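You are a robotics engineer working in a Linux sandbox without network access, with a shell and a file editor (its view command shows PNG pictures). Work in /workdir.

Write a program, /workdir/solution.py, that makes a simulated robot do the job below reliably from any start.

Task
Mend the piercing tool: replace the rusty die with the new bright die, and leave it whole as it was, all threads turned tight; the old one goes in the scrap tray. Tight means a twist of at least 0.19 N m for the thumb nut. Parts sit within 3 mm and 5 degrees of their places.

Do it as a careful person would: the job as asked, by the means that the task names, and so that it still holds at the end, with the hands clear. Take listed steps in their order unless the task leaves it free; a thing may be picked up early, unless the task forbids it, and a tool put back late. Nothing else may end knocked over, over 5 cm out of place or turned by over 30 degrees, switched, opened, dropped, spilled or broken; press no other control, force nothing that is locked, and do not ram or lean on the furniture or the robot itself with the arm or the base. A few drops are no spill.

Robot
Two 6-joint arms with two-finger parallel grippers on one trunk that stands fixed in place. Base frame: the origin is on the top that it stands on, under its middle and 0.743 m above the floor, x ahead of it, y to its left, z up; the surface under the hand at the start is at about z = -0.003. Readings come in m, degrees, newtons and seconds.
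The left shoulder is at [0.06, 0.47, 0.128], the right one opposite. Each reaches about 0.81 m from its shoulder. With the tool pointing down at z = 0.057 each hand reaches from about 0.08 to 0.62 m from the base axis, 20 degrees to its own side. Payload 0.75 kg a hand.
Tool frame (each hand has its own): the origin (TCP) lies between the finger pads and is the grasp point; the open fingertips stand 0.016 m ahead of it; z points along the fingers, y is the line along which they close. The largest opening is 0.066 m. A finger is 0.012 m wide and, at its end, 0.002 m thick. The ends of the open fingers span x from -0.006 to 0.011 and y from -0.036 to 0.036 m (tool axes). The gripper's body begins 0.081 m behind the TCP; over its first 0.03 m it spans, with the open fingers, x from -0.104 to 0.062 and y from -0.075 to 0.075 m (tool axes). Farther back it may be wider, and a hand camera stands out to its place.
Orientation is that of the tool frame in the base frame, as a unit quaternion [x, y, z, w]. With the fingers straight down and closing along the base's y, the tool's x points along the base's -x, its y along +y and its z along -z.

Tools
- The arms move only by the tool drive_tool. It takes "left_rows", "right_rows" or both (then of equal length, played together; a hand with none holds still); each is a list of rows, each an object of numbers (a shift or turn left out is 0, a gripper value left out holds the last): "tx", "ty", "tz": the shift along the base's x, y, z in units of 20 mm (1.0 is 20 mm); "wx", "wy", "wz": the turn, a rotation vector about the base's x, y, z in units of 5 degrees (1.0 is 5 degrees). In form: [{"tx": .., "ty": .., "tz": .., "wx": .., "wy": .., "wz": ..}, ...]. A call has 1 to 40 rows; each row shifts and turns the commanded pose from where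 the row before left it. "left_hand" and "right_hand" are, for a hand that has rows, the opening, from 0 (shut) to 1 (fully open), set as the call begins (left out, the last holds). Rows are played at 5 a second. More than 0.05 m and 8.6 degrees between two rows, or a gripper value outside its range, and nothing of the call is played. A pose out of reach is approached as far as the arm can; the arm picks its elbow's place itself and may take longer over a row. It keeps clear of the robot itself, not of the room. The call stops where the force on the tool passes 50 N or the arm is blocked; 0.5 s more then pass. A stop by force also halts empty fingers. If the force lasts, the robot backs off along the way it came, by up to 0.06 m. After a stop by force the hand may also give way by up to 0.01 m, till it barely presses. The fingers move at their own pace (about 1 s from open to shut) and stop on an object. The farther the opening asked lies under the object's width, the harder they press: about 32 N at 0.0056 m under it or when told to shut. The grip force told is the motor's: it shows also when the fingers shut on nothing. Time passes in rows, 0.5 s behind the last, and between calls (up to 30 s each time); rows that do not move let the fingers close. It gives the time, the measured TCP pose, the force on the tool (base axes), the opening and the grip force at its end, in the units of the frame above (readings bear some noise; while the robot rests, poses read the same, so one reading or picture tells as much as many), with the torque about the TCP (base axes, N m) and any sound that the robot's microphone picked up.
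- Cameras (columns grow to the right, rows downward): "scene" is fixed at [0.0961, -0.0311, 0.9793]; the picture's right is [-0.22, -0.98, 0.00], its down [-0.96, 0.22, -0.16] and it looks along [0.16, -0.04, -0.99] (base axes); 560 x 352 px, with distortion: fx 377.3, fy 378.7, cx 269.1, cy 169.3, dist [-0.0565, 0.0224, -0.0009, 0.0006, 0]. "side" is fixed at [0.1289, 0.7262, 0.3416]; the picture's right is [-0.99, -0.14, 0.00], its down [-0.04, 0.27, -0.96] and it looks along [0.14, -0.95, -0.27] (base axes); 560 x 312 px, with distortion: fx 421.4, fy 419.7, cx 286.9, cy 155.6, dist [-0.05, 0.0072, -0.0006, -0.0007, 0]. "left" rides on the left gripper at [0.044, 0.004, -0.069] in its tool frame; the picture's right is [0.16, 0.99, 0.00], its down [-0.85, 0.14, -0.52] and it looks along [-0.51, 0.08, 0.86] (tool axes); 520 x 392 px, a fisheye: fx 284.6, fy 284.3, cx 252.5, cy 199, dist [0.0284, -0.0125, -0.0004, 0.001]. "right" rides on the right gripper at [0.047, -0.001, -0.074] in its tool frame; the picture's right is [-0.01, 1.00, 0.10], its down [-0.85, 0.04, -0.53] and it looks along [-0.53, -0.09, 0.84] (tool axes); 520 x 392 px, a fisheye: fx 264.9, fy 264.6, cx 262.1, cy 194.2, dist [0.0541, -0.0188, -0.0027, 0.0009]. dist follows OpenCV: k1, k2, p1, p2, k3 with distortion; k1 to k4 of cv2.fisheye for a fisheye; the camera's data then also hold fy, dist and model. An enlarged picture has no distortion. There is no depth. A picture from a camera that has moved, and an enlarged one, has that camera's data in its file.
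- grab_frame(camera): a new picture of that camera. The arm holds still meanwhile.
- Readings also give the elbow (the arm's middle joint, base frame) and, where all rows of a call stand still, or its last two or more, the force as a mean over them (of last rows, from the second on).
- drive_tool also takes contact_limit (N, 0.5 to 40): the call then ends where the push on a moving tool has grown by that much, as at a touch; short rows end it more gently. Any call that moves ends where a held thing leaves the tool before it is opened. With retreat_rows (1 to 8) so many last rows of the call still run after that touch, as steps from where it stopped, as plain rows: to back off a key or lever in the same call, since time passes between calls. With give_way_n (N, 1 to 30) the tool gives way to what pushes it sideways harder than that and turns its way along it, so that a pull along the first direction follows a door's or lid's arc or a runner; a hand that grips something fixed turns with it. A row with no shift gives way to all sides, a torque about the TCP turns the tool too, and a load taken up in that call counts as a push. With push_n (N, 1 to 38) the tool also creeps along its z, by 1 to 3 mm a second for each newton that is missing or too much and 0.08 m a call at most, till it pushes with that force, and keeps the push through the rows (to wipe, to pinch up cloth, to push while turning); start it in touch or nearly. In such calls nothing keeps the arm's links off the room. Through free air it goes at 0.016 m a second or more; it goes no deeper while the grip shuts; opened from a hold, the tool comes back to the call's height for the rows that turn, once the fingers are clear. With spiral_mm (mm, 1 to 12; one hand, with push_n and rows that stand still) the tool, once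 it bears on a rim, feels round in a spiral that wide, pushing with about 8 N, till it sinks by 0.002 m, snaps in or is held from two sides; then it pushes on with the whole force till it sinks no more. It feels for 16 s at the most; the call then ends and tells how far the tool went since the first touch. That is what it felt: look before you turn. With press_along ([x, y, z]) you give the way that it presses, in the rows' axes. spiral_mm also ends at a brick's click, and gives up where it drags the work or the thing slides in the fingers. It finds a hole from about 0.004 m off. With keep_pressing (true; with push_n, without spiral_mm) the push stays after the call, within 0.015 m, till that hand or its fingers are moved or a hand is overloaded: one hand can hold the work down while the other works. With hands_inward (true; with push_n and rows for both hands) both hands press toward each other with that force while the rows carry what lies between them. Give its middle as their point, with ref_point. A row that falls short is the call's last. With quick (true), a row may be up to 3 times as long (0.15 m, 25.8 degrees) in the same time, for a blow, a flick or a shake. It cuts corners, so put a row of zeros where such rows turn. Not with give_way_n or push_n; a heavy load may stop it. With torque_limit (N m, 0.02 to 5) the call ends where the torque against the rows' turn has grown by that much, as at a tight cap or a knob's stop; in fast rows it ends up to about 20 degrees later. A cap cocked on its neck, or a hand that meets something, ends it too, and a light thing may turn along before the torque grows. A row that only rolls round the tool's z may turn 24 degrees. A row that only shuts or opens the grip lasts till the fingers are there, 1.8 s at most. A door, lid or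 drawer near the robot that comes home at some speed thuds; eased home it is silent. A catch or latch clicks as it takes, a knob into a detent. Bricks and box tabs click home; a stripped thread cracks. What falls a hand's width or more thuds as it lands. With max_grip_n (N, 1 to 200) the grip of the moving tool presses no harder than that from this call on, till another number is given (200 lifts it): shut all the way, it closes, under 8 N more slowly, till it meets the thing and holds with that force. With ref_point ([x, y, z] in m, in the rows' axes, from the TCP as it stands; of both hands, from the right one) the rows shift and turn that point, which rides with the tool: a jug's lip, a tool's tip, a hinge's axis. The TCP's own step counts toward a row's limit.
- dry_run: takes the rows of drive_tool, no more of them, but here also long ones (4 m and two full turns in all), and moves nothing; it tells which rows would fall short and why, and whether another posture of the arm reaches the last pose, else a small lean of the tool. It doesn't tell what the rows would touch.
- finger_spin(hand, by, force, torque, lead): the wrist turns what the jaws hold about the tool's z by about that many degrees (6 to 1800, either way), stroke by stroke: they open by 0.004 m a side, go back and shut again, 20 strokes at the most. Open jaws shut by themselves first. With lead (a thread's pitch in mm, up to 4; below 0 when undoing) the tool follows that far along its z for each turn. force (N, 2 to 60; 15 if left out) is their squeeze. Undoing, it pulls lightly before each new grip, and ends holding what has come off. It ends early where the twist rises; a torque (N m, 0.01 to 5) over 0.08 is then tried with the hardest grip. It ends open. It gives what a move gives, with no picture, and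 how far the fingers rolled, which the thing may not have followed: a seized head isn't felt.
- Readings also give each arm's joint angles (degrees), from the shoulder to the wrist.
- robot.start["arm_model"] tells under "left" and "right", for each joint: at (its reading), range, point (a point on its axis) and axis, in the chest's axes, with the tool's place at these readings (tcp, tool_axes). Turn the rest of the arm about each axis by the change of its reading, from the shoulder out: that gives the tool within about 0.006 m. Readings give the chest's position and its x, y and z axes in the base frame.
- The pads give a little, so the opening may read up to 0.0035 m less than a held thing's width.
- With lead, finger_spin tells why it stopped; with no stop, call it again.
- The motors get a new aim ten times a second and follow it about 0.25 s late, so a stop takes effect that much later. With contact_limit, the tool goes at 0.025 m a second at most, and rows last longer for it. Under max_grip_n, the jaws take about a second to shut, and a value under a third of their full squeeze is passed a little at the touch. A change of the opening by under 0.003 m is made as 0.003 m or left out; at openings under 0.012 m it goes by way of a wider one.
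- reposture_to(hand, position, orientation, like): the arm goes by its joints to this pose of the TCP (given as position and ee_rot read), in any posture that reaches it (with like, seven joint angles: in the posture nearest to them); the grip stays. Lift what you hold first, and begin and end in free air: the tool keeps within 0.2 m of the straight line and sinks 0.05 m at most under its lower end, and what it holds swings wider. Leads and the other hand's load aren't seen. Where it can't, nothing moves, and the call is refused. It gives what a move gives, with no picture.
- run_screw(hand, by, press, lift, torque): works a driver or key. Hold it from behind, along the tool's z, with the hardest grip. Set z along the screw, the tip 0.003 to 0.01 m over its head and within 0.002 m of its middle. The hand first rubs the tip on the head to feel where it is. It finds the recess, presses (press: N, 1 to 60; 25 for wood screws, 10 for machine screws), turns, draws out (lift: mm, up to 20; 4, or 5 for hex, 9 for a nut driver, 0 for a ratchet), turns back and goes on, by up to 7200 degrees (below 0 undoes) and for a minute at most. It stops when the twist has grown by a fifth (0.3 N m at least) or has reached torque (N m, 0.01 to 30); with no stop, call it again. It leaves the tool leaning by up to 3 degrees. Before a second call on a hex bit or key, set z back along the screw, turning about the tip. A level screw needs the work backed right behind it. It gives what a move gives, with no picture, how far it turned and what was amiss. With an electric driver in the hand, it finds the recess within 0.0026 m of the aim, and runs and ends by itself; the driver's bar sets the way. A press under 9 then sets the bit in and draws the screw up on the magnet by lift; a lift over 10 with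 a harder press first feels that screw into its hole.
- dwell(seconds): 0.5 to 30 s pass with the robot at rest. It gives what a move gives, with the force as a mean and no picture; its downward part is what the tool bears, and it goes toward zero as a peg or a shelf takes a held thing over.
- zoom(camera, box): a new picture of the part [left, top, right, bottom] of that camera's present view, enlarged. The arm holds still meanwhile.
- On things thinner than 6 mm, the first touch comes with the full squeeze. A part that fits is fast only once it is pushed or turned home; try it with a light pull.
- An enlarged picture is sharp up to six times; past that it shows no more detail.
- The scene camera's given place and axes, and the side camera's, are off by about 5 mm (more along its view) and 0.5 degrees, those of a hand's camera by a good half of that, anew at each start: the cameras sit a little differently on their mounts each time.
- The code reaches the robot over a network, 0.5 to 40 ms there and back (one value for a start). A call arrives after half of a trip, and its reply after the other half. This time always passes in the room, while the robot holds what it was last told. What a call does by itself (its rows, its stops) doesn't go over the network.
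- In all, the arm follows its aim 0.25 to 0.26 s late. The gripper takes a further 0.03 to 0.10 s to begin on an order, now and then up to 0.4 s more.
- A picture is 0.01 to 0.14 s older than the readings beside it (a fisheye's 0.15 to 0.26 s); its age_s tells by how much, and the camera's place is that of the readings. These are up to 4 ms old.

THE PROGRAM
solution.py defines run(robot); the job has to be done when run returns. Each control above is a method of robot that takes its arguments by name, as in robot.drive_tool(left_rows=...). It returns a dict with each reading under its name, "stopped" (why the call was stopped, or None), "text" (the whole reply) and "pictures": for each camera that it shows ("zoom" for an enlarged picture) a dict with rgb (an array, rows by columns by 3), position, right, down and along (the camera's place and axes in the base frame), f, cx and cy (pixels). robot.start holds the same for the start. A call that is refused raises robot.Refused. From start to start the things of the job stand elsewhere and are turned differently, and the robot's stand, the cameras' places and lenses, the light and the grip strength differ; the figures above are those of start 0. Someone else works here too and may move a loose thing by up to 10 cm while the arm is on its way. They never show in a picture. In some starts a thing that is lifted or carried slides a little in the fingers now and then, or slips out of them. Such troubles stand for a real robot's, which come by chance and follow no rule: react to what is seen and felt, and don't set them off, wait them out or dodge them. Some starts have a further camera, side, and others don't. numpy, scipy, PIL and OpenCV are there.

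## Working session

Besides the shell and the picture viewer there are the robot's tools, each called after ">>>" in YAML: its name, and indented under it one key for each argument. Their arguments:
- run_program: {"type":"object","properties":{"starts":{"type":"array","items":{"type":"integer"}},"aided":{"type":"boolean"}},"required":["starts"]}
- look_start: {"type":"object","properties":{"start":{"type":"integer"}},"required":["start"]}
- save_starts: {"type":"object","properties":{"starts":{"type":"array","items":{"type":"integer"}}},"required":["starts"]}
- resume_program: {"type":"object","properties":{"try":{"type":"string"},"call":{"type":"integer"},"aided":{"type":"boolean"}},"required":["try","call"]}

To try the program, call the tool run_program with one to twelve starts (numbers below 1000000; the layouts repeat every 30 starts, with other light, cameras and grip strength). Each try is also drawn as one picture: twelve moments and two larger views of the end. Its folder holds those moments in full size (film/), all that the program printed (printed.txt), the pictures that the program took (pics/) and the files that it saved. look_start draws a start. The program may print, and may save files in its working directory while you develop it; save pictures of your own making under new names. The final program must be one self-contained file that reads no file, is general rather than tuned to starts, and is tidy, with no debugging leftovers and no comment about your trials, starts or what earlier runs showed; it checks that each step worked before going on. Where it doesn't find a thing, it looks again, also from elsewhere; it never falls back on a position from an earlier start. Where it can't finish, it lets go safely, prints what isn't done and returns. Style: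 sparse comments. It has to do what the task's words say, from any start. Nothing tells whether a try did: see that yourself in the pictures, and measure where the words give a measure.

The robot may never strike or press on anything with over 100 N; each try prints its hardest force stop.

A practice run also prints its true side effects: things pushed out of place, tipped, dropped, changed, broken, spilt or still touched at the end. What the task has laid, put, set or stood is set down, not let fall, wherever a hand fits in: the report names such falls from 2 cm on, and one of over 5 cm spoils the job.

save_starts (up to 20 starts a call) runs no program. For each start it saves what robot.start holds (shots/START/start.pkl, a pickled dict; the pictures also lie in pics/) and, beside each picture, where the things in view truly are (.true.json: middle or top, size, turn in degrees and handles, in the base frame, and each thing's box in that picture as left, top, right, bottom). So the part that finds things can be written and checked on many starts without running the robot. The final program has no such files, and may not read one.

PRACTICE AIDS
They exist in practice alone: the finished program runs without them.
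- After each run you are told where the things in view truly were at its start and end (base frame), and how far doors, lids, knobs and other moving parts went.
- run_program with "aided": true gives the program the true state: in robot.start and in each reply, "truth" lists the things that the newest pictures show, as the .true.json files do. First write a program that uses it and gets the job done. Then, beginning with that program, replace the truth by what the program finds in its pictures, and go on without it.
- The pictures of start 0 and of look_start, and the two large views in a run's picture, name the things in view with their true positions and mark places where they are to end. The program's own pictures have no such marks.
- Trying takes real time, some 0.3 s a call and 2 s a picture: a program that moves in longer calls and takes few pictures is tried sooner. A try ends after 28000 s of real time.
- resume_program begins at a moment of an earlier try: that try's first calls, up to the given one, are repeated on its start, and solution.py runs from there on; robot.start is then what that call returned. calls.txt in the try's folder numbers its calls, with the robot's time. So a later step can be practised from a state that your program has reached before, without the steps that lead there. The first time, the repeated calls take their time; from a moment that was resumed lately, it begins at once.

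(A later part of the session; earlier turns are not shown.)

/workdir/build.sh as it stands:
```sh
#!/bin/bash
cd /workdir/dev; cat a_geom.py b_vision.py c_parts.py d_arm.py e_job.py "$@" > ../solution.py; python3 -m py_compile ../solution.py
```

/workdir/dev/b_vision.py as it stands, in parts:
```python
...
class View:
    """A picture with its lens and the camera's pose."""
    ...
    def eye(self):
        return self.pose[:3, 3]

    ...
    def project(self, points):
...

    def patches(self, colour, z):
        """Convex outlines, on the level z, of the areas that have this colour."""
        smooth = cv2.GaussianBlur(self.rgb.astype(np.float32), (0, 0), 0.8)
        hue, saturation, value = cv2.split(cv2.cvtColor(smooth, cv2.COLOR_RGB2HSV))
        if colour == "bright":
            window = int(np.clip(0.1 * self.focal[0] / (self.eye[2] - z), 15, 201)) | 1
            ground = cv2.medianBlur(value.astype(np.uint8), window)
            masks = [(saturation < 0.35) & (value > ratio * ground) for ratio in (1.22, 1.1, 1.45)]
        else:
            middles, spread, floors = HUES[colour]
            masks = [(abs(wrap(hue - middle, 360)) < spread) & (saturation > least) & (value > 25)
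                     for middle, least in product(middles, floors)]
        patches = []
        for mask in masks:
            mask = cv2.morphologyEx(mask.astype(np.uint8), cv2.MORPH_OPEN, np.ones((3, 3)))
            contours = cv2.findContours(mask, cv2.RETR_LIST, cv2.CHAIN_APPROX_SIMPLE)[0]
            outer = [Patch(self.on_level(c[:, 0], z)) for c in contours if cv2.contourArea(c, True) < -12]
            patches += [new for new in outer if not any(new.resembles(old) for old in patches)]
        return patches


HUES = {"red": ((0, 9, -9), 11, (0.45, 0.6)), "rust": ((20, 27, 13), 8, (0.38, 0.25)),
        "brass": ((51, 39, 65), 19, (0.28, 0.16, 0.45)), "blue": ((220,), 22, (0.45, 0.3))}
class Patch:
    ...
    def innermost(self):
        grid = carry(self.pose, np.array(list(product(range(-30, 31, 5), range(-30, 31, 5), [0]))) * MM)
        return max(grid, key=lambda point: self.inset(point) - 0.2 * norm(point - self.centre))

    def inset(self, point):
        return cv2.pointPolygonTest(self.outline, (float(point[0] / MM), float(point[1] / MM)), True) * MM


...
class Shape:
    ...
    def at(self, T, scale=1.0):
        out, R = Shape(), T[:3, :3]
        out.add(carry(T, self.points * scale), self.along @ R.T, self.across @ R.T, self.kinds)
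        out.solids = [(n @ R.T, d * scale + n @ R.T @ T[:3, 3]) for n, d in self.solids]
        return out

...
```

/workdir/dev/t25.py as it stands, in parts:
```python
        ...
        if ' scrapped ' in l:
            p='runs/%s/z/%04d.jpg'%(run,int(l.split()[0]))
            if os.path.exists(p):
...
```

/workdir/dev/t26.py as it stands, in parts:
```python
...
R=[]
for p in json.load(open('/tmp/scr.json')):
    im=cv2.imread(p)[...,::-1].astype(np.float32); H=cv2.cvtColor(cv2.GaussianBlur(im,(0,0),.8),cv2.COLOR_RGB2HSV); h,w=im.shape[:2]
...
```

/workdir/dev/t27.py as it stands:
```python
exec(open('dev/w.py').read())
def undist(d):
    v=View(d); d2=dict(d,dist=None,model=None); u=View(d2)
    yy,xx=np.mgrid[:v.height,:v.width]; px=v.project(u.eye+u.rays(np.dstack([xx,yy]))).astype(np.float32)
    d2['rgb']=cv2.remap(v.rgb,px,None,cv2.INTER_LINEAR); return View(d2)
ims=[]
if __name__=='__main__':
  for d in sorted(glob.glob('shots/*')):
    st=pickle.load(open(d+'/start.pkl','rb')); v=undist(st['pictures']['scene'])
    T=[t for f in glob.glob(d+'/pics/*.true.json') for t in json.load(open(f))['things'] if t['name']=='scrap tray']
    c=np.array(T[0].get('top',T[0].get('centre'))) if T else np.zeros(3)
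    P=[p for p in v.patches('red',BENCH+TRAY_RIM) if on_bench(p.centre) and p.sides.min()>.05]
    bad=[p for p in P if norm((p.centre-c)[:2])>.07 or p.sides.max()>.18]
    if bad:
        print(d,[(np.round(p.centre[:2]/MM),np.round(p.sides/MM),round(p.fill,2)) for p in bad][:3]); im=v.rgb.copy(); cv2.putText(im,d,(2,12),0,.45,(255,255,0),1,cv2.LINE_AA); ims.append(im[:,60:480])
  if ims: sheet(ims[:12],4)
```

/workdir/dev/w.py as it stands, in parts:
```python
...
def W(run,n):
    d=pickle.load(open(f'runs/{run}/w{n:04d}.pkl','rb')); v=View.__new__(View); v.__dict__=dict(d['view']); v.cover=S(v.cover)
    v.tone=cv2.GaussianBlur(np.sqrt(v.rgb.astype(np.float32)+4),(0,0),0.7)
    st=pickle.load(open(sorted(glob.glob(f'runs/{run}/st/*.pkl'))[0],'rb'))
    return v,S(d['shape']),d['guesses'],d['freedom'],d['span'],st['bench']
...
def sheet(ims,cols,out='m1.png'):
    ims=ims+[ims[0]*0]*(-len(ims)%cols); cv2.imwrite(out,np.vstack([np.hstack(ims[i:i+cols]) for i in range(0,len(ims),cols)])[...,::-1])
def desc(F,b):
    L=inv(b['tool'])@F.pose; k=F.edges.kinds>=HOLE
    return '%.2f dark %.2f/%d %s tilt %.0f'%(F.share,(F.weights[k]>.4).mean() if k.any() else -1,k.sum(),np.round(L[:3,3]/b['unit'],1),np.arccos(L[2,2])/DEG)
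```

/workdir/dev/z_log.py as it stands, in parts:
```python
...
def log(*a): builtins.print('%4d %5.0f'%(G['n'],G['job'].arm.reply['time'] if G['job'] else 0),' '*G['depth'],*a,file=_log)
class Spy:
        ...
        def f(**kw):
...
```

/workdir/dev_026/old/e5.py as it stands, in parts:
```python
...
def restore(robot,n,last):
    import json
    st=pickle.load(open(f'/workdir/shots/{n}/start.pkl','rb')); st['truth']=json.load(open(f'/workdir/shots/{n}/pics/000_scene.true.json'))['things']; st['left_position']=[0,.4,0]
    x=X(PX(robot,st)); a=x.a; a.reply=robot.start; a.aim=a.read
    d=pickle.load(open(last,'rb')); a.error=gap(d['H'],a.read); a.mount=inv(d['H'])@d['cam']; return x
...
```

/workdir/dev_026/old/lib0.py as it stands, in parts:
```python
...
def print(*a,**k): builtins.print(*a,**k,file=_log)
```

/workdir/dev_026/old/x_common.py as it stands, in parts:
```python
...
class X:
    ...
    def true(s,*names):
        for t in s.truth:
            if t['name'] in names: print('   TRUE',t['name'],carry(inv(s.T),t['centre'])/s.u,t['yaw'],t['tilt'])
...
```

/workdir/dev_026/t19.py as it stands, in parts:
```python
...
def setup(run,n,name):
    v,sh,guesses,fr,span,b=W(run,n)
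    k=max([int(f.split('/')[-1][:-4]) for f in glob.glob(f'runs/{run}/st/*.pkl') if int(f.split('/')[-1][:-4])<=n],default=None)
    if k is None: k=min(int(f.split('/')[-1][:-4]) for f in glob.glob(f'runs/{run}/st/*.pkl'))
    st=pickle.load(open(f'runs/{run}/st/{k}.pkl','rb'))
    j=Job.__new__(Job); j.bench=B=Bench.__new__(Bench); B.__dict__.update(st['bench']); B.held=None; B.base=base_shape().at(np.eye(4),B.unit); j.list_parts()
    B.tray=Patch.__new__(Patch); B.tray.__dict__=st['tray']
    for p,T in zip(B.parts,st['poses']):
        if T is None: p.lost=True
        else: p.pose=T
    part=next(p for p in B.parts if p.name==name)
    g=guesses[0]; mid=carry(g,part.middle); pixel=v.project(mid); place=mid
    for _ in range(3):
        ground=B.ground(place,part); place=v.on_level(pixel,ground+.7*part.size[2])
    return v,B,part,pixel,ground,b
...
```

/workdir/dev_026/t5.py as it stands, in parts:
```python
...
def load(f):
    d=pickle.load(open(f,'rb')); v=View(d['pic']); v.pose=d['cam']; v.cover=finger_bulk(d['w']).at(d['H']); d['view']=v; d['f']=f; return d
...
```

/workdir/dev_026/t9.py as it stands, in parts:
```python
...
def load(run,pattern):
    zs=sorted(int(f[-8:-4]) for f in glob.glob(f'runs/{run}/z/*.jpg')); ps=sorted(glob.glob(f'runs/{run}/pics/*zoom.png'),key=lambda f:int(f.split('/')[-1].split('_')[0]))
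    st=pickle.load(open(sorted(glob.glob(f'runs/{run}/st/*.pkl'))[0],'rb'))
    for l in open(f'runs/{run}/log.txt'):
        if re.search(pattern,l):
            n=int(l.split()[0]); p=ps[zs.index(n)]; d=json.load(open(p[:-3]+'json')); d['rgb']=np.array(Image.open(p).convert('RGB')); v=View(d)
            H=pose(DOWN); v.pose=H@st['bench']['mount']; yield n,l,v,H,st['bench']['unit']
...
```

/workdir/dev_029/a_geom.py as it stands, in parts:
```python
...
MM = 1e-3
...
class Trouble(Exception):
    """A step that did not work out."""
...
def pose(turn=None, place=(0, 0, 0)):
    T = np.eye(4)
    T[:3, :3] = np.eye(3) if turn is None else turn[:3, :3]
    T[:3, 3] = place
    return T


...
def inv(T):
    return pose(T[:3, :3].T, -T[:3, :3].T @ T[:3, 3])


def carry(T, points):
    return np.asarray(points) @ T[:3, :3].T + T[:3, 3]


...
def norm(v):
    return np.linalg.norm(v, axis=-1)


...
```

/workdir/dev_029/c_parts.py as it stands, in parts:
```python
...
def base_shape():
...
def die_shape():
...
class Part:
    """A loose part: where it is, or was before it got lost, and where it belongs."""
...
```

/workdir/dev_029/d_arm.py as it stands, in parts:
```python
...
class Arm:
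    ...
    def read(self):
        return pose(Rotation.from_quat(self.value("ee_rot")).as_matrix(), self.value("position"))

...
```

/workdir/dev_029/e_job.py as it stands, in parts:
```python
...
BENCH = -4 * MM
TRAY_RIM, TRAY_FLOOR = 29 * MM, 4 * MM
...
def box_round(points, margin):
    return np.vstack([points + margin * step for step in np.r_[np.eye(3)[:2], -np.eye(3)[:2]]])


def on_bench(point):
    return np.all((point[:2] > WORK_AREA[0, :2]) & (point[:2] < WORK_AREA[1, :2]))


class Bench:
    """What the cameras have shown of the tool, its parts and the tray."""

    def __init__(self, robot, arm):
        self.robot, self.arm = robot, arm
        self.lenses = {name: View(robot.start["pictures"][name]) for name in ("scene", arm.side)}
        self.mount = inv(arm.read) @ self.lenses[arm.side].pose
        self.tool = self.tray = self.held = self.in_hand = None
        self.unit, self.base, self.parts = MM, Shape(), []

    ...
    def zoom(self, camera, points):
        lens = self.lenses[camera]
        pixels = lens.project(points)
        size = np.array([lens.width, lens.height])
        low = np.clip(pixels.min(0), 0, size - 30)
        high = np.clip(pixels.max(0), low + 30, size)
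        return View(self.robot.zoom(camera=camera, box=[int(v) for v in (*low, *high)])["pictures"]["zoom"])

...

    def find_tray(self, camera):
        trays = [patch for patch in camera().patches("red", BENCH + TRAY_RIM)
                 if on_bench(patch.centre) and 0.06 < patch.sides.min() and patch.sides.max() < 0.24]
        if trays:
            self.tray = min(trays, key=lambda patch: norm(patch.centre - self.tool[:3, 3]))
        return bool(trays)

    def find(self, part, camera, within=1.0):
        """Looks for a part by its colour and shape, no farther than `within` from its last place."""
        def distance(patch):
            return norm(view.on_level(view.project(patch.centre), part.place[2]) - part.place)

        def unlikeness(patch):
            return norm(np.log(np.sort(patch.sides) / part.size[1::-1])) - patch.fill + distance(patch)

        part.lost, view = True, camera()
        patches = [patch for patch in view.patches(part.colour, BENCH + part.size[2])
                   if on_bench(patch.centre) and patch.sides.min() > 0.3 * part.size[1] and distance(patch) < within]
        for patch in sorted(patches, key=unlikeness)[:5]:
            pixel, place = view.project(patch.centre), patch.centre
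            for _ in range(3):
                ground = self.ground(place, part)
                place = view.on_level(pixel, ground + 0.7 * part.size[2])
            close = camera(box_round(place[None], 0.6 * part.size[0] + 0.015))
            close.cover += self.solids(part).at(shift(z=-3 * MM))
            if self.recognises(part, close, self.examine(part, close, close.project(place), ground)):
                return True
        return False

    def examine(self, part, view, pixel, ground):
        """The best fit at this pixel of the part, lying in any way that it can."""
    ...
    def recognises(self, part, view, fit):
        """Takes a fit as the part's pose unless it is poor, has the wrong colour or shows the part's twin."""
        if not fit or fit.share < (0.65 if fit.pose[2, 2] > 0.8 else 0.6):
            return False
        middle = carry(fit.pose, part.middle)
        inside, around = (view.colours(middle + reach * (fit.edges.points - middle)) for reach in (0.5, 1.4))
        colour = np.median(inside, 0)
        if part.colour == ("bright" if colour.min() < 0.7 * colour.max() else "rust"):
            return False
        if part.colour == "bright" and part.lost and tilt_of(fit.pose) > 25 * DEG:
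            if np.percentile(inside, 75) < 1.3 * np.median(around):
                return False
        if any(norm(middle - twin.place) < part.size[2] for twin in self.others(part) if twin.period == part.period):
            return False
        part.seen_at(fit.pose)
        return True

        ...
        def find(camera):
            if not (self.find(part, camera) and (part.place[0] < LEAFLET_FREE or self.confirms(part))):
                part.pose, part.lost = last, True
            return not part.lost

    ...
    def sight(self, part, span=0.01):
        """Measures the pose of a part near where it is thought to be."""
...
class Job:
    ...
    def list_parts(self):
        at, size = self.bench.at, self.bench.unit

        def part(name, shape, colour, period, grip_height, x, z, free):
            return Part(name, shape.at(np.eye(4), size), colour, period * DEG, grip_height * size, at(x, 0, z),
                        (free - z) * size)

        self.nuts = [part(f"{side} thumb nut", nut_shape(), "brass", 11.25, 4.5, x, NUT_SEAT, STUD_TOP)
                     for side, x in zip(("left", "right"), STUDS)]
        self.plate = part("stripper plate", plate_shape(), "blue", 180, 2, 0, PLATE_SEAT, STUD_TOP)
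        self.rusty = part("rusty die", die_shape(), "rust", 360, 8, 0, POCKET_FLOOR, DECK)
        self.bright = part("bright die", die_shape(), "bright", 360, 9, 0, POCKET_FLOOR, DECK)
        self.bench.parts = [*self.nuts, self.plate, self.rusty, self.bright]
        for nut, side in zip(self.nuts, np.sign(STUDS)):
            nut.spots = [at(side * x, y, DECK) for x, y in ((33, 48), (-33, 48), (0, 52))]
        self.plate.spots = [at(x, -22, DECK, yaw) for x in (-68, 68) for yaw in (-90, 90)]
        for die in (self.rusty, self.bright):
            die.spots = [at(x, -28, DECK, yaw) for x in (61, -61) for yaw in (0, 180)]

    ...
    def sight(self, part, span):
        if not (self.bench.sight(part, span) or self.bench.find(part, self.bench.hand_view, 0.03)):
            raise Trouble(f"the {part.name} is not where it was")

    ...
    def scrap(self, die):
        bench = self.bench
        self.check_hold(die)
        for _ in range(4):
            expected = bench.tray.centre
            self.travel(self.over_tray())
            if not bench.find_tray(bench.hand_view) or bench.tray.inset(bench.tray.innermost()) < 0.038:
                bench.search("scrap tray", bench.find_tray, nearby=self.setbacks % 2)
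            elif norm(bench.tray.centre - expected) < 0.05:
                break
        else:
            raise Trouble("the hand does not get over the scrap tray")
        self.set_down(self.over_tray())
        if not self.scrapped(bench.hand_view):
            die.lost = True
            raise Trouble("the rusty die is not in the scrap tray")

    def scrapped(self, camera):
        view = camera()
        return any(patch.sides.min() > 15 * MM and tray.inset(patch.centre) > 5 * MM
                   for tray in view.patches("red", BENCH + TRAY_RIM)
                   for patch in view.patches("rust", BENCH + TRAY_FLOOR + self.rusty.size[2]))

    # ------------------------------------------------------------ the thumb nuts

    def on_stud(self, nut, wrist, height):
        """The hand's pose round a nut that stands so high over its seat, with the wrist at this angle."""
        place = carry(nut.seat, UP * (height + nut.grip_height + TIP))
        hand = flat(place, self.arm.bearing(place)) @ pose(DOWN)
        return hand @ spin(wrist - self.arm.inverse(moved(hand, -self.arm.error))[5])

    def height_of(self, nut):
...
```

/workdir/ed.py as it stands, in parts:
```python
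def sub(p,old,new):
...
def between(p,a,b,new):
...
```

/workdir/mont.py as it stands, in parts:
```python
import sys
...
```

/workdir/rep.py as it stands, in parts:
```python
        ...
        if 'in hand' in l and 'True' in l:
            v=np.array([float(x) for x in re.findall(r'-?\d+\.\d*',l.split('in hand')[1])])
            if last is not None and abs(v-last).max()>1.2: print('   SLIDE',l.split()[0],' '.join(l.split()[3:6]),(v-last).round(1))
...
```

View /workdir/m1.png

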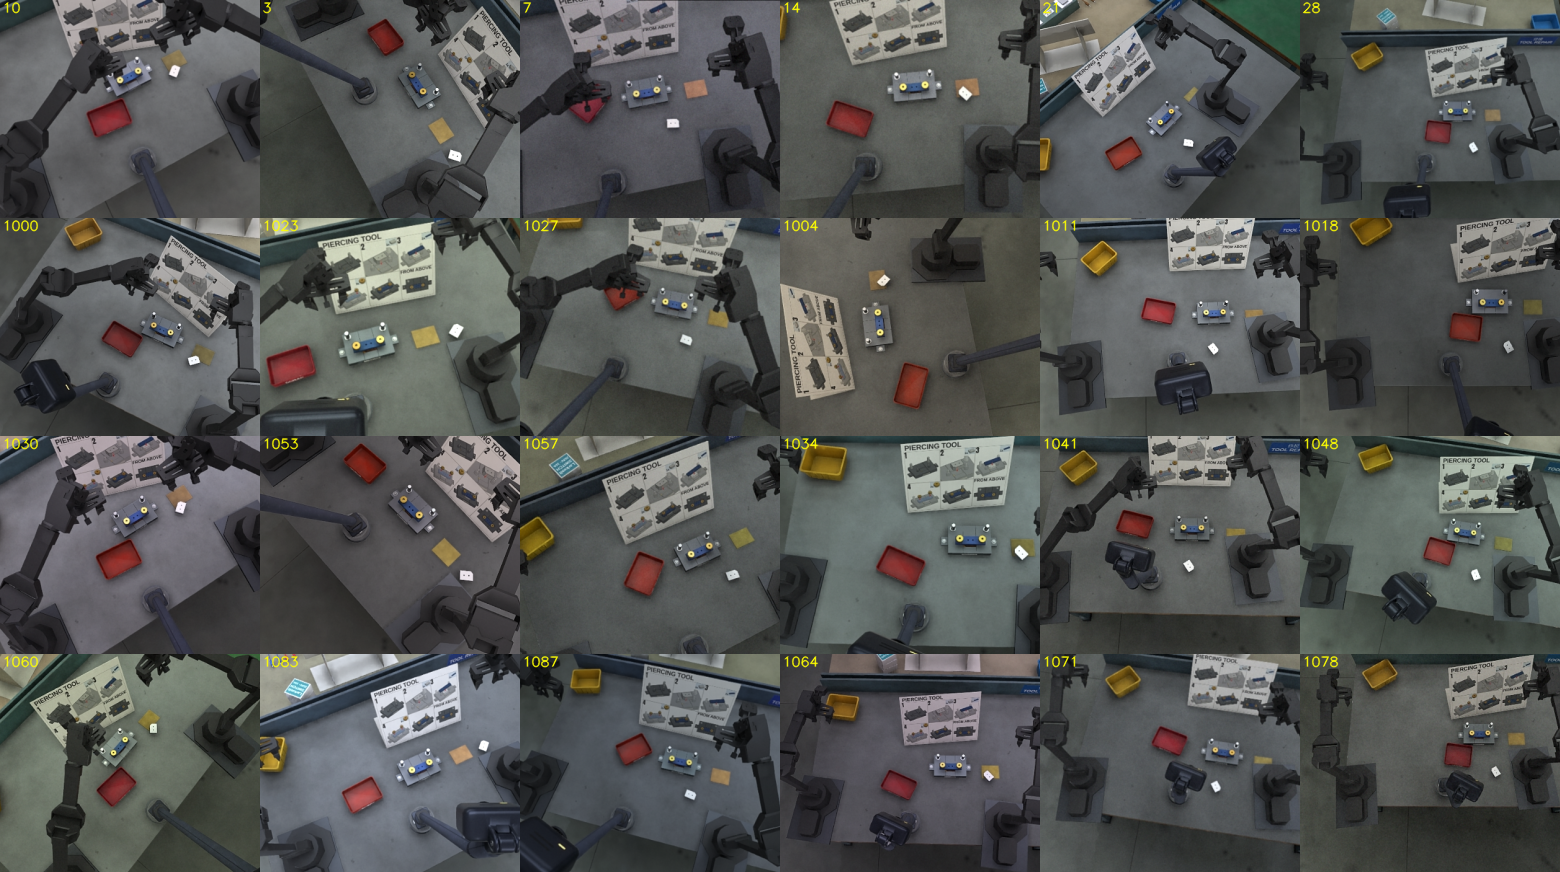

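```bash
cd /workdir && python3 - <<'E'
from ed import *
between('e_job.py','    def find_tray(self','    def find(self, part','''    def find_tray(self, camera):
        trays = [patch for patch in camera().patches("red", BENCH + TRAY_RIM)
                 if on_bench(patch.centre) and patch.sides.min() > 0.06 and 0.095 < patch.sides.max() < 0.24]
        if trays:
            self.tray = max(trays, key=lambda patch: patch.fill * patch.sides.prod())
        return bool(trays)

''')
E
cat > dev/t28.py <<'E'
__name__='x'
exec(open('dev/t27.py').read())
for d in sorted(glob.glob('shots/*')):
    st=pickle.load(open(d+'/start.pkl','rb')); v=undist(st['pictures']['scene'])
    T=json.load(open(d+'/pics/000_scene.true.json'))['things']
    N=[np.array(t['centre']) for t in T if t['name']=='thumb nut']; out=[]
    if len(N)==2:
        nuts=[p.centre for p in v.patches("brass", BENCH + 63 * MM) if on_bench(p.centre) and 14 * MM < p.sides.min() and p.sides.max() < 45 * MM]
        pairs=sorted([(a, b) for a, b in combinations(nuts, 2) if 72 * MM < norm(a - b) < 96 * MM],key=lambda pair: pair[0][0] + pair[1][0])
        r=[i for i,(a,b) in enumerate(pairs) if norm(((a+b-N[0]-N[1])/2)[:2])<.03]
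        if not r or r[0]>0: out.append(('nuts',r,len(pairs),len(nuts)))
    for t in T:
        if t['name']=='bright die':
            size=np.array([.046,.033,.019]); P=[p for p in v.patches('bright',BENCH+.019) if on_bench(p.centre) and p.sides.min()>.01]
            c=N[0] if N else np.array([.27,-.12,0])
            P.sort(key=lambda p:norm(np.log(np.sort(p.sides)/size[1::-1]))-p.fill+norm(p.centre-c))
            r=[i for i,p in enumerate(P) if norm((p.centre-t['centre'])[:2])<.03]
            if not r or r[0]>0: out.append(('die',r,len(P),t['centre']))
        if t['name']=='scrap tray' and 'centre' in t:
            B=Bench.__new__(Bench)
            if not B.find_tray(lambda:v) or norm((B.tray.centre-t['centre'])[:2])>.03: out.append(('tray',))
    if out: print(d,out); im=v.rgb.copy(); cv2.putText(im,d+' '+out[0][0],(62,12),0,.45,(255,255,0),1,cv2.LINE_AA); ims.append(im[:,60:480])
if ims: sheet(ims[:12],4)
E
python3 dev/t28.py
```

```text
shots/1 [('die', [1], 39, [0.079, -0.162, 0.01])]
shots/1002 [('die', [1], 43, [0.014, -0.187, 0.007])]
shots/1010 [('die', [1], 50, [0.305, -0.139, 0.003])]
shots/1014 [('die', [1], 53, [0.378, -0.243, 0.002])]
shots/1023 [('die', [1], 55, [0.203, -0.408, 0.005])]
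shots/1032 [('die', [1], 34, [0.014, -0.187, 0.007])]
shots/1038 [('die', [1, 9], 49, [0.44, -0.303, 0.004])]
shots/1049 [('die', [1], 66, [0.067, -0.258, 0.005])]
shots/1064 [('die', [1], 41, [0.289, -0.366, 0.005])]
shots/1065 [('die', [19, 26], 50, [0.426, -0.286, 0.002])]
shots/1074 [('tray',)]
shots/1083 [('die', [1], 37, [0.203, -0.408, 0.005])]
shots/1085 [('die', [2], 58, [0.204, -0.331, 0.003])]
shots/1086 [('die', [2], 49, [0.254, -0.463, 0.001])]
shots/1094 [('die', [3], 62, [0.289, -0.366, 0.005])]
shots/1098 [('die', [1], 38, [0.44, -0.303, 0.004])]
shots/14 [('die', [1], 31, [0.289, -0.366, 0.005])]
shots/15 [('die', [1, 5], 44, [0.426, -0.286, 0.002])]
shots/16 [('die', [1], 52, [0.136, -0.305, 0.0])]
shots/17 [('die', [1], 30, [0.389, -0.23, 0.003])]
shots/18 [('die', [1], 45, [0.44, -0.302, 0.004])]
shots/28 [('die', [1], 47, [0.052, -0.272, 0.008])]
shots/5 [('die', [2], 43, [0.204, -0.331, 0.003])]
shots/6 [('die', [2], 45, [0.254, -0.463, 0.001])]
shots/9 [('die', [1], 37, [0.263, -0.385, 0.012])]
```

```bash
cd /workdir && python3 mont.py m1.png 2 1.2 shots/1065/pics/000_scene.png shots/1074/pics/000_scene.png
```

```text
(no output)
```

View /workdir/m1.png

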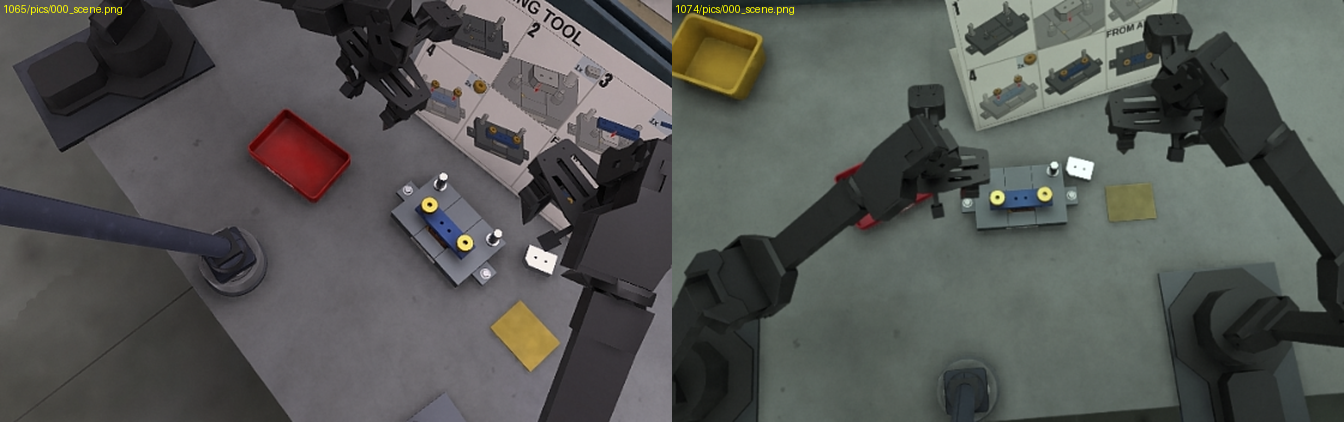

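```bash
cd /workdir && python3 - <<'E'
from ed import *
sub('b_vision.py','for ratio in (1.22, 1.1, 1.45)]','for ratio in (1.22, 1.1, 1.45, 2)]')
between('e_job.py','    def find_tray(self','    def find(self, part','''    def find_tray(self, camera):
        tray = tray_in(camera())
        self.tray = tray or self.tray
        return tray is not None

''')
sub('e_job.py','''class Bench:
''','''def tray_in(view):
    trays = [patch for patch in view.patches("red", BENCH + TRAY_RIM)
             if on_bench(patch.centre) and patch.sides.min() > 0.06 and 0.1 < patch.sides.max() < 0.24]
    return max(trays, key=lambda patch: patch.fill * patch.sides.prod(), default=None)


class Bench:
''')
sub('e_job.py','''        for patch in sorted(patches, key=unlikeness)[:5]:
            pixel, place = view.project(patch.centre), patch.centre
''','''        places = [patch.centre for patch in sorted(patches, key=unlikeness)[:5]]
        for place in places if within == np.inf else places[:2] + [part.place]:
            pixel = view.project(place)
''')
sub('e_job.py','def find(self, part, camera, within=1.0):','def find(self, part, camera, within=np.inf):')
between('e_job.py','        if not self.scrapped(bench.hand_view):','    # ------------------------------------------------------------ the thumb nuts','''        if not self.scrapped(bench.hand_view):
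            self.sight(die, 0.02)
            if bench.tray.inset(die.place) < 5 * MM:
                raise Trouble("the rusty die is not in the scrap tray")

    def scrapped(self, camera):
        view = camera()
        tray = tray_in(view)
        return tray and any(15 * MM < die.sides.min() and die.sides.max() < 80 * MM and tray.inset(die.centre) > 10 * MM
                            for die in view.patches("rust", BENCH + TRAY_FLOOR + self.rusty.size[2]))

''')
E
ls runs/029_start196/pics | head -8; cat runs/029_start196/pics/*0*_zoom.json 2>/dev/null | head -c 600; grep -n "scrapped\|find_tray" runs/029_start196/log.txt
```

```text
000_left.json
000_left.png
000_right.json
000_right.png
000_scene.json
000_scene.png
000_side.json
000_side.png
{"position": [-0.1253, 0.0341, 1.1072], "right": [-0.0778, -0.997, 0.0], "down": [-0.9552, 0.0745, -0.2863], "along": [0.2854, -0.0223, -0.9581], "f": 597.1, "cx": 198.9, "cy": 182.7, "age_s": 0.05}{"position": [-0.1253, 0.0341, 1.1072], "right": [-0.0778, -0.997, 0.0], "down": [-0.9552, 0.0745, -0.2863], "along": [0.2854, -0.0223, -0.9581], "f": 2387.9, "cx": -96.9, "cy": 278.5, "age_s": 0.053}{"position": [-0.1253, 0.0341, 1.1072], "right": [-0.0778, -0.997, 0.0], "down": [-0.9552, 0.0745, -0.2863], "along": [0.2854, -0.0223, -0.9581], "f": 597.1, "cx": 198.9, "cy": 182.7, "age_s": 0.063}{"p8:   9    10   find_tray  True [213.18  55.27  25.  ] [147.92 122.23]
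136: 269   309   find_tray  True [209.43  35.76  25.  ] [108.4  118.32]
141: 290   327   scrapped  True
```

```bash
cd /workdir && ls runs/029_start196/pics/*zoom.png | wc -l; ls runs/029_start196/z | wc -l; ls runs/029_start196/pics | tail -3; cat > dev/t29.py <<'E'
exec(open('dev/w.py').read())
import os
def pic(run,n):
    Z=sorted(os.listdir(f'runs/{run}/z')); P=sorted(glob.glob(f'runs/{run}/pics/*zoom.png')); p=P[Z.index('%04d.jpg'%n)]
    return View(dict(json.load(open(p[:-3]+'json')),rgb=cv2.imread(p)[...,::-1]))
if __name__=='__main__':
  j=Job.__new__(Job); j.rusty=Part('r',die_shape().at(np.eye(4),MM),'rust',2*np.pi,0,np.eye(4),0); R=[]
  for p in json.load(open('/tmp/scr.json')):
    run=p.split('/')[1]; n=int(p[-8:-4])
    try: v=pic(run,n)
    except IndexError: print('nopic',run); continue
    if not j.scrapped(lambda:v): print('NOT',p,tray_in(v) and tray_in(v).sides)
    for l in open(f'runs/{run}/log.txt'):
        if 'find_tray  True' in l:
            try: t=tray_in(pic(run,int(l.split()[0])))
            except IndexError: continue
            old=np.array([float(x) for x in re.findall(r'-?\d+\.\d*',l.split('True')[1])])
            if t is None: print('lost',run,l)
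            else:
                R.append([*np.sort(t.sides)/MM-np.sort(old[3:]),t.inset(t.innermost())/MM])
                if abs(np.array(R[-1][:2])).max()>12 or R[-1][2]<39: print(run,l.split()[0],t.sides/MM,old[3:],R[-1][2])
  print(np.percentile(R,(0,5,50,95,100),axis=0))
  for n in (9,25): t=tray_in(pic('029_start190',n)); print(t.centre,t.sides)
E
python3 dev/t29.py
```

```text
106
106
857_zoom.png
858_zoom.json
858_zoom.png
029_start196 269 [159.81 116.67] [108.4  118.32] 58.30713286733257
029_start194 227 [177.19  98.87] [125.96 101.7 ] 49.36501726769415
029_start192 295 [235.3  162.35] [106.27 157.85] 71.17642097839266
029_start186 259 [215.92 105.78] [136.33 107.05] 49.5599254595314
028_start97 601 [220.8  161.57] [117.42 155.17] 78.7316224268194
NOT runs/028_start94/z/0619.jpg None
lost 028_start94  599   832   find_tray  True [317.27  82.02  25.  ] [147.24 115.55]

NOT runs/028_start105/z/0788.jpg None
028_start105 767 [ 90.33 133.08] [107.73 158.4 ] 36.5662863669283
NOT runs/028_start103/z/0706.jpg None
lost 028_start103  686  1139   find_tray  True [136.47  -1.21  25.  ] [114.13 115.95]

NOT runs/028_start101/z/0854.jpg None
lost 028_start101  829  1044   find_tray  True [130.06 165.57  25.  ] [119.28  97.91]

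028_start101 832 [ 92.88 203.94] [116.41 156.2 ] 41.43750163552119
lost 028_start101  837  1080   find_tray  True [117.76 196.33  25.  ] [121.42 161.33]

027_start93 415 [209.91 132.33] [161.95 137.04] 63.26624904865492
027_start109 540 [107.83 215.15] [108.46 177.27] 53.91053387867215
026_start161 9 [118.08 157.92] [116.77  88.82] 59.002076655201336
026_start157 241 [209.36 153.99] [129.83 159.33] 75.48457081122017
026_start155 226 [177.05 136.99] [116.06 152.66] 62.61314266245416
026_start152 267 [160.8  120.46] [147.83 111.83] 59.26537400592402
023_start140 259 [170.61  89.09] [137.93 112.67] 42.21610626069312
NOT runs/023_start135/z/0435.jpg None
lost 023_start135  415   491   find_tray  True [200.46 119.54  25.  ] [106.75 155.21]

023_start133 269 [111.33 155.76] [112.26 105.95] 55.57307801582309
023_start120 285 [169.07 102.42] [137.35  98.94] 50.43716082277951
020_start98 269 [238.25  99.26] [109.31 159.59] 49.175904136713385
020_start91 222 [111.5  160.28] [111.96 124.63] 55.26315675069066
020_start88 212 [219.47 115.34] [137.56 112.49] 57.04808805054835
018_start62 258 [157.32 123.24] [141.48 111.64] 60.480926585587774
018_start62 274 [184.51 124.21] [163.54 111.86] 61.496218560539525
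[[-23.58 -25.32  36.57]
 [ -2.72  -3.15  48.7 ]
 [  0.     0.    55.47]
 [ 11.3   49.83  61.47]
 [ 56.08  81.91  78.73]]
[0.2  0.04 0.02] [0.16 0.11]
[0.23 0.07 0.02] [0.16 0.1 ]
```

```bash
cd /workdir && python3 - <<'E'
from ed import *
sub('b_vision.py','"red": ((0, 9, -9), 11, (0.45, 0.6))','"red": ((0,), 18, (0.43,))')
sub('b_vision.py','''    def patches(self, colour, z):''','''    def blank(self, points):
        self.rgb = cv2.fillConvexPoly(self.rgb.copy(), cv2.convexHull(self.project(points).astype(np.int32)), 0)

    def patches(self, colour, z):''')
sub('e_job.py','''        tray = tray_in(camera())
''','''        view = camera()
        if self.held:
            view.blank(box_round(carry(self.arm.pose @ self.in_hand, self.held.shape.points), 3 * MM))
        tray = tray_in(view)
''')
E
cat > dev/t29.py <<'E'
exec(open('dev/w.py').read())
import os
def pic(run,n):
    Z=sorted(os.listdir(f'runs/{run}/z')); P=sorted(glob.glob(f'runs/{run}/pics/*zoom.png'),key=lambda p:int(p.split('/')[-1].split('_')[0]))
    if len(Z)!=len(P): raise IndexError
    p=P[Z.index('%04d.jpg'%n)]
    return View(dict(json.load(open(p[:-3]+'json')),rgb=cv2.imread(p)[...,::-1]))
def state(run,n):
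    k=max([int(f.split('/')[-1][:-4]) for f in glob.glob(f'runs/{run}/st/*.pkl') if int(f.split('/')[-1][:-4])<=n],default=None)
    return k and pickle.load(open(f'runs/{run}/st/{k}.pkl','rb'))
if __name__=='__main__':
  j=Job.__new__(Job); j.rusty=Part('r',die_shape().at(np.eye(4),MM),'rust',2*np.pi,0,np.eye(4),0); R=[]; ims=[]
  for p in json.load(open('/tmp/scr.json')):
    run=p.split('/')[1]; n=int(p[-8:-4])
    try: v=pic(run,n)
    except IndexError: print('nopic',run); continue
    if not j.scrapped(lambda:v): print('NOT',p,tray_in(v) and tray_in(v).sides)
    for l in open(f'runs/{run}/log.txt'):
        if 'find_tray  True' in l:
            n=int(l.split()[0]); v=pic(run,n); st=state(run,n)
            if st and st['held'] is not None: b=st['bench']; v.blank(box_round(carry(v.pose@inv(b['mount'])@b['in_hand'],die_shape().points*b['unit']),3*MM))
            t=tray_in(v)
            old=np.array([float(x) for x in re.findall(r'-?\d+\.\d*',l.split('True')[1])])
            if t is None: print('lost',run,l); ims.append(cv2.resize(v.rgb,(260,260)))
            else:
                R.append([*np.sort(t.sides)/MM-np.sort(old[3:]),t.inset(t.innermost())/MM])
                if abs(np.array(R[-1][:2])).max()>12 or R[-1][2]<39: print(run,l.split()[0],t.sides/MM,old[3:],R[-1][2]); ims.append(cv2.resize(v.rgb,(260,260)))
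  print(np.percentile(R,(0,5,50,95,100),axis=0)); sheet(ims[:18],6)
  for n in (9,25): t=tray_in(pic('029_start190',n)); print(t.centre,t.sides)
E
python3 dev/t29.py
```

```text
029_start182 263 [155.65 122.06] [139.71 114.52] 59.5384716616989
028_start101 829 [128.08 105.42] [119.28  97.91] 37.35715316287892
028_start101 832 [145.44  85.08] [116.41 156.2 ] 37.53972988006389
027_start93 415 [165.26 150.27] [161.95 137.04] 66.75319826426292
026_start161 9 [119.42 158.04] [116.77  88.82] 59.388406072108324
026_start157 241 [113.58 154.04] [129.83 159.33] 53.26620208129142
026_start152 267 [161.74 120.81] [147.83 111.83] 59.352426220078414
018_start62 258 [157.35 123.56] [141.48 111.64] 60.38928597854095
018_start62 274 [184.57 124.49] [163.54 111.86] 61.63170353923224
[[-31.33 -10.76  37.36]
 [ -1.66  -5.76  48.01]
 [  0.46   0.41  54.83]
 [  7.49   9.84  61.01]
 [ 30.6   41.27  66.75]]
[0.2  0.04 0.02] [0.16 0.11]
[0.23 0.07 0.02] [0.16 0.1 ]
```

View /workdir/m1.png

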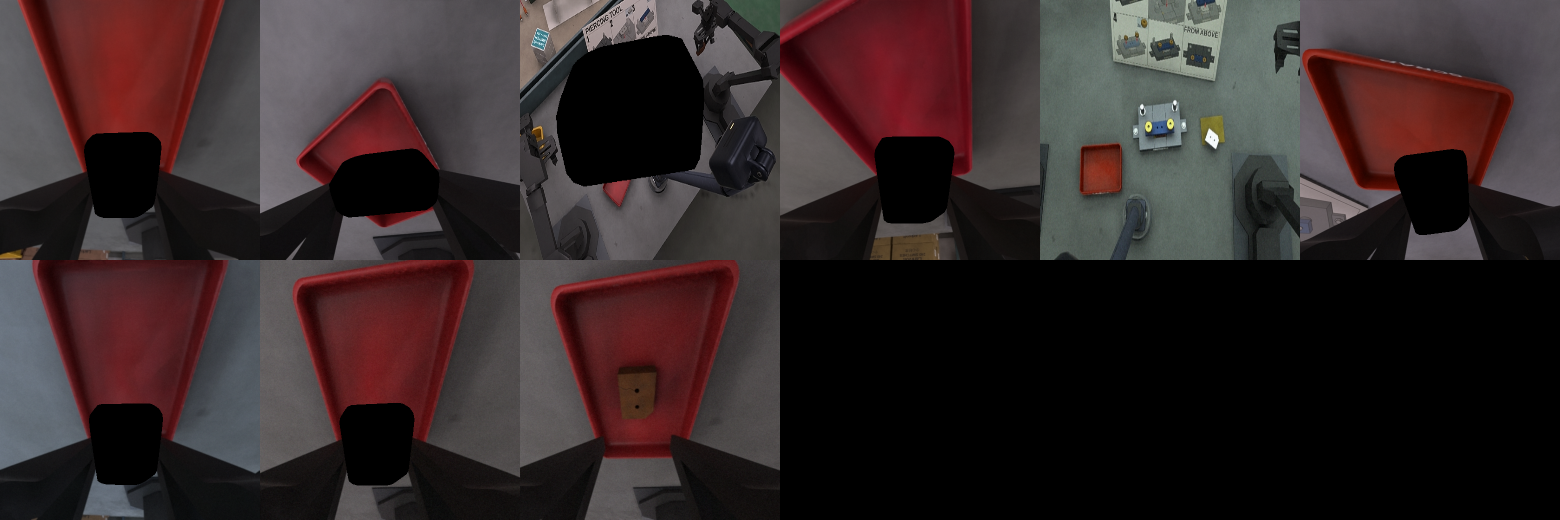

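```bash
cd /workdir && cat > dev/t30.py <<'E'
__name__='x'
exec(open('dev/t29.py').read())
ims=[]
for p in json.load(open('/tmp/scr.json')):
    run=p.split('/')[1]; n=int(p[-8:-4])
    if int(run.split('start')[1]) not in (152,196,75,194,157,87,106,90): continue
    v=pic(run,n); st=state(run,n)
    j=Job.__new__(Job); j.bench=B=Bench.__new__(Bench); B.__dict__.update(st['bench']); B.held=None; B.base=base_shape().at(np.eye(4),B.unit); j.list_parts(); B.tray=tray_in(v)
    P=[d for d in v.patches('rust',BENCH+.022) if .015<d.sides.min() and d.sides.max()<.08 and B.tray.inset(d.centre)>.01]
    t=time.time(); F=B.examine(j.rusty,v,v.project(P[0].centre+.007),BENCH); print(run,len(P),desc(F,st['bench']),B.recognises(j.rusty,v,F),time.time()-t)
E
python3 dev/t30.py
```

```text
029_start196 1 0.99 dark 1.00/48 [-197.9  -17.8    2.7] tilt 1 True 0.32083606719970703
029_start194 1 0.98 dark 1.00/48 [-242.3  -81.5   -2.7] tilt 2 True 0.30228209495544434
027_start90 1 0.97 dark -1.00/0 [-159.7  -95.6   25.2] tilt 87 True 2.1487107276916504
026_start157 1 0.97 dark 1.00/48 [-209.3   10.2   -2.6] tilt 2 True 0.30007028579711914
026_start152 1 0.98 dark 1.00/48 [-216.4 -116.4   16.8] tilt 3 True 2.1415352821350098
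020_start106 1 0.99 dark 1.00/48 [-193.9  -14.5    3.6] tilt 2 True 0.2832005023956299
019_start87 2 0.96 dark 1.00/48 [-244.3   12.9    3.1] tilt 2 True 2.442491054534912
019_start75 2 0.96 dark 1.00/48 [-258.6  -79.8   -1.2] tilt 5 True 0.310971736907959
```

```bash
cd /workdir && cat > dev/t31.py <<'E'
exec(open('dev/w.py').read())
from collections import defaultdict
D=defaultdict(list)
for d in sorted(glob.glob('shots/*')):
    st=pickle.load(open(d+'/start.pkl','rb'))
    for cam in ('scene','right','left'):
        v=View(st['pictures'][cam]); H=cv2.cvtColor(cv2.GaussianBlur(v.rgb.astype(np.float32),(0,0),.6),cv2.COLOR_RGB2HSV)
        g=cv2.cvtColor(v.rgb,cv2.COLOR_RGB2GRAY).astype(np.float32); noise=np.median(abs(g-cv2.GaussianBlur(g,(0,0),1.5))[60:250,130:400])
        D['all',cam].append((d[6:],*np.median(H[60:250,130:400].reshape(-1,3),0)[1:],noise))
        for t in json.load(open(f'{d}/pics/000_{cam}.true.json'))['things']:
            if t['name']!='bright die': continue
            l,u,r,b=np.maximum(t['box'],0); h=H[u:b+1,l:r+1].reshape(-1,3); h=h[h[:,2]>=np.percentile(h[:,2],60)]
            D['die',cam=='scene'].append((d[6:],*np.median(h,0)[1:]))
for k,v in D.items():
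    a=np.array([x[1:] for x in v]); print(k,len(v)); print(np.percentile(a,(0,5,50,95,100),axis=0).T)
    print('   sat',[v[i][0] for i in np.argsort(a[:,0])[-4:]],'dark',[v[i][0] for i in np.argsort(a[:,1])[:4]],'bright',[v[i][0] for i in np.argsort(a[:,1])[-4:]],'noisy',[v[i][0] for i in np.argsort(a[:,-1]/a[:,1]**.5)[-4:]])
E
python3 dev/t31.py
```

```text
Traceback (most recent call last):
  File "/workdir/dev/t31.py", line 12, in <module>
    l,u,r,b=np.maximum(t['box'],0); h=H[u:b+1,l:r+1].reshape(-1,3); h=h[h[:,2]>=np.percentile(h[:,2],60)]
                       ~^^^^^^^
KeyError: 'box'
```

```bash
cd /workdir && sed -i "s/if t\['name'\]!='bright die': continue/if t['name']!='bright die' or 'box' not in t: continue/" dev/t31.py && python3 dev/t31.py
```

```text
('all', 'scene') 129
[[  0.01   0.03   0.07   0.13   0.19]
 [ 53.46  80.88 100.73 119.77 132.74]
 [  0.75   0.86   1.26   1.95   2.56]]
   sat ['1097', '1072', '1013', '25'] dark ['1028', '1062', '1018', '1024'] bright ['1036', '13', '1019', '1083'] noisy ['1033', '1077', '5', '24']
('die', True) 129
[[  0.     0.     0.04   0.1    0.13]
 [147.27 201.53 248.32 254.68 254.89]]
   sat ['1080', '1016', '1072', '25'] dark ['1028', '1062', '1018', '1014'] bright ['4', '1022', '1094', '1093'] noisy ['4', '1022', '1094', '1093']
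('all', 'right') 129
[[  0.01   0.02   0.06   0.13   0.24]
 [ 89.18 108.89 132.61 159.28 187.24]
 [  0.58   0.68   1.05   1.92   2.15]]
   sat ['1018', '1096', '1051', '1021'] dark ['1022', '1032', '1046', '1079'] bright ['15', '13', '1051', '1005'] noisy ['9', '1049', '28', '1022']
('die', False) 162
[[  0.     0.     0.06   0.5    0.69]
 [  0.61  92.72 150.37 254.79 254.95]]
   sat ['1052', '1022', '3', '1076'] dark ['3', '1028', '8', '1046'] bright ['1055', '1045', '1095', '5'] noisy ['1055', '1045', '1095', '5']
('all', 'left') 129
[[  0.02   0.03   0.07   0.13   0.2 ]
 [ 76.73  89.3  113.44 139.45 150.41]
 [  0.51   0.61   0.98   1.59   1.95]]
   sat ['13', '16', '12', '1090'] dark ['1063', '1093', '14', '1086'] bright ['1044', '1099', '26', '1000'] noisy ['1087', '1086', '1090', '1002']
```

```bash
cd /workdir && python3 - <<'E'
from ed import *
sub('e_job.py','colour.min() < 0.7 * colour.max()','colour.min() < 0.68 * colour.max()')
E
./build.sh z_log.py && mkdir -p dev_030 && cp dev/[a-e]_*.py dev_030/ && diff dev_029/e_job.py dev/e_job.py; diff dev_029/b_vision.py dev/b_vision.py
```

```text
22a23,28
> def tray_in(view):
>     trays = [patch for patch in view.patches("red", BENCH + TRAY_RIM)
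>              if on_bench(patch.centre) and patch.sides.min() > 0.06 and 0.1 < patch.sides.max() < 0.24]
>     return max(trays, key=lambda patch: patch.fill * patch.sides.prod(), default=None)
> 
> 
121,125c127,132
<         trays = [patch for patch in camera().patches("red", BENCH + TRAY_RIM)
<                  if on_bench(patch.centre) and 0.06 < patch.sides.min() and patch.sides.max() < 0.24]
<         if trays:
<             self.tray = min(trays, key=lambda patch: norm(patch.centre - self.tool[:3, 3]))
<         return bool(trays)
---
>         view = camera()
>         if self.held:
>             view.blank(box_round(carry(self.arm.pose @ self.in_hand, self.held.shape.points), 3 * MM))
>         tray = tray_in(view)
>         self.tray = tray or self.tray
>         return tray is not None
127c134
<     def find(self, part, camera, within=1.0):
---
>     def find(self, part, camera, within=np.inf):
138,139c145,147
<         for patch in sorted(patches, key=unlikeness)[:5]:
<             pixel, place = view.project(patch.centre), patch.centre
---
>         places = [patch.centre for patch in sorted(patches, key=unlikeness)[:5]]
>         for place in places if within == np.inf else places[:2] + [part.place]:
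>             pixel = view.project(place)
173c181
<         if part.colour == ("bright" if colour.min() < 0.7 * colour.max() else "rust"):
---
>         if part.colour == ("bright" if colour.min() < 0.68 * colour.max() else "rust"):
563,564c571,573
<             die.lost = True
<             raise Trouble("the rusty die is not in the scrap tray")
---
>             self.sight(die, 0.02)
>             if bench.tray.inset(die.place) < 5 * MM:
>                 raise Trouble("the rusty die is not in the scrap tray")
568,570c577,579
<         return any(patch.sides.min() > 15 * MM and tray.inset(patch.centre) > 5 * MM
<                    for tray in view.patches("red", BENCH + TRAY_RIM)
<                    for patch in view.patches("rust", BENCH + TRAY_FLOOR + self.rusty.size[2]))
---
>         tray = tray_in(view)
>         return tray and any(15 * MM < die.sides.min() and die.sides.max() < 80 * MM and tray.inset(die.centre) > 10 * MM
>                             for die in view.patches("rust", BENCH + TRAY_FLOOR + self.rusty.size[2]))
65a66,68
>     def blank(self, points):
>         self.rgb = cv2.fillConvexPoly(self.rgb.copy(), cv2.convexHull(self.project(points).astype(np.int32)), 0)
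> 
73c76
<             masks = [(saturation < 0.35) & (value > ratio * ground) for ratio in (1.22, 1.1, 1.45)]
---
>             masks = [(saturation < 0.35) & (value > ratio * ground) for ratio in (1.22, 1.1, 1.45, 2)]
75,76c78,80
<             middle, spread, floors = HUES[colour]
<             masks = [(abs(wrap(hue - middle, 360)) < spread) & (saturation > least) & (value > 25) for least in floors]
---
>             middles, spread, floors = HUES[colour]
>             masks = [(abs(wrap(hue - middle, 360)) < spread) & (saturation > least) & (value > 25)
>                      for middle, least in product(middles, floors)]
86,87c90,91
< HUES = {"red": (358, 12, (0.45,)), "rust": (20, 9, (0.38, 0.25)), "brass": (51, 19, (0.28, 0.16, 0.45)),
<         "blue": (220, 20, (0.45, 0.3))}
---
> HUES = {"red": ((0,), 18, (0.43,)), "rust": ((20, 27, 13), 8, (0.38, 0.25)),
>         "brass": ((51, 39, 65), 19, (0.28, 0.16, 0.45)), "blue": ((220,), 22, (0.45, 0.3))}
```

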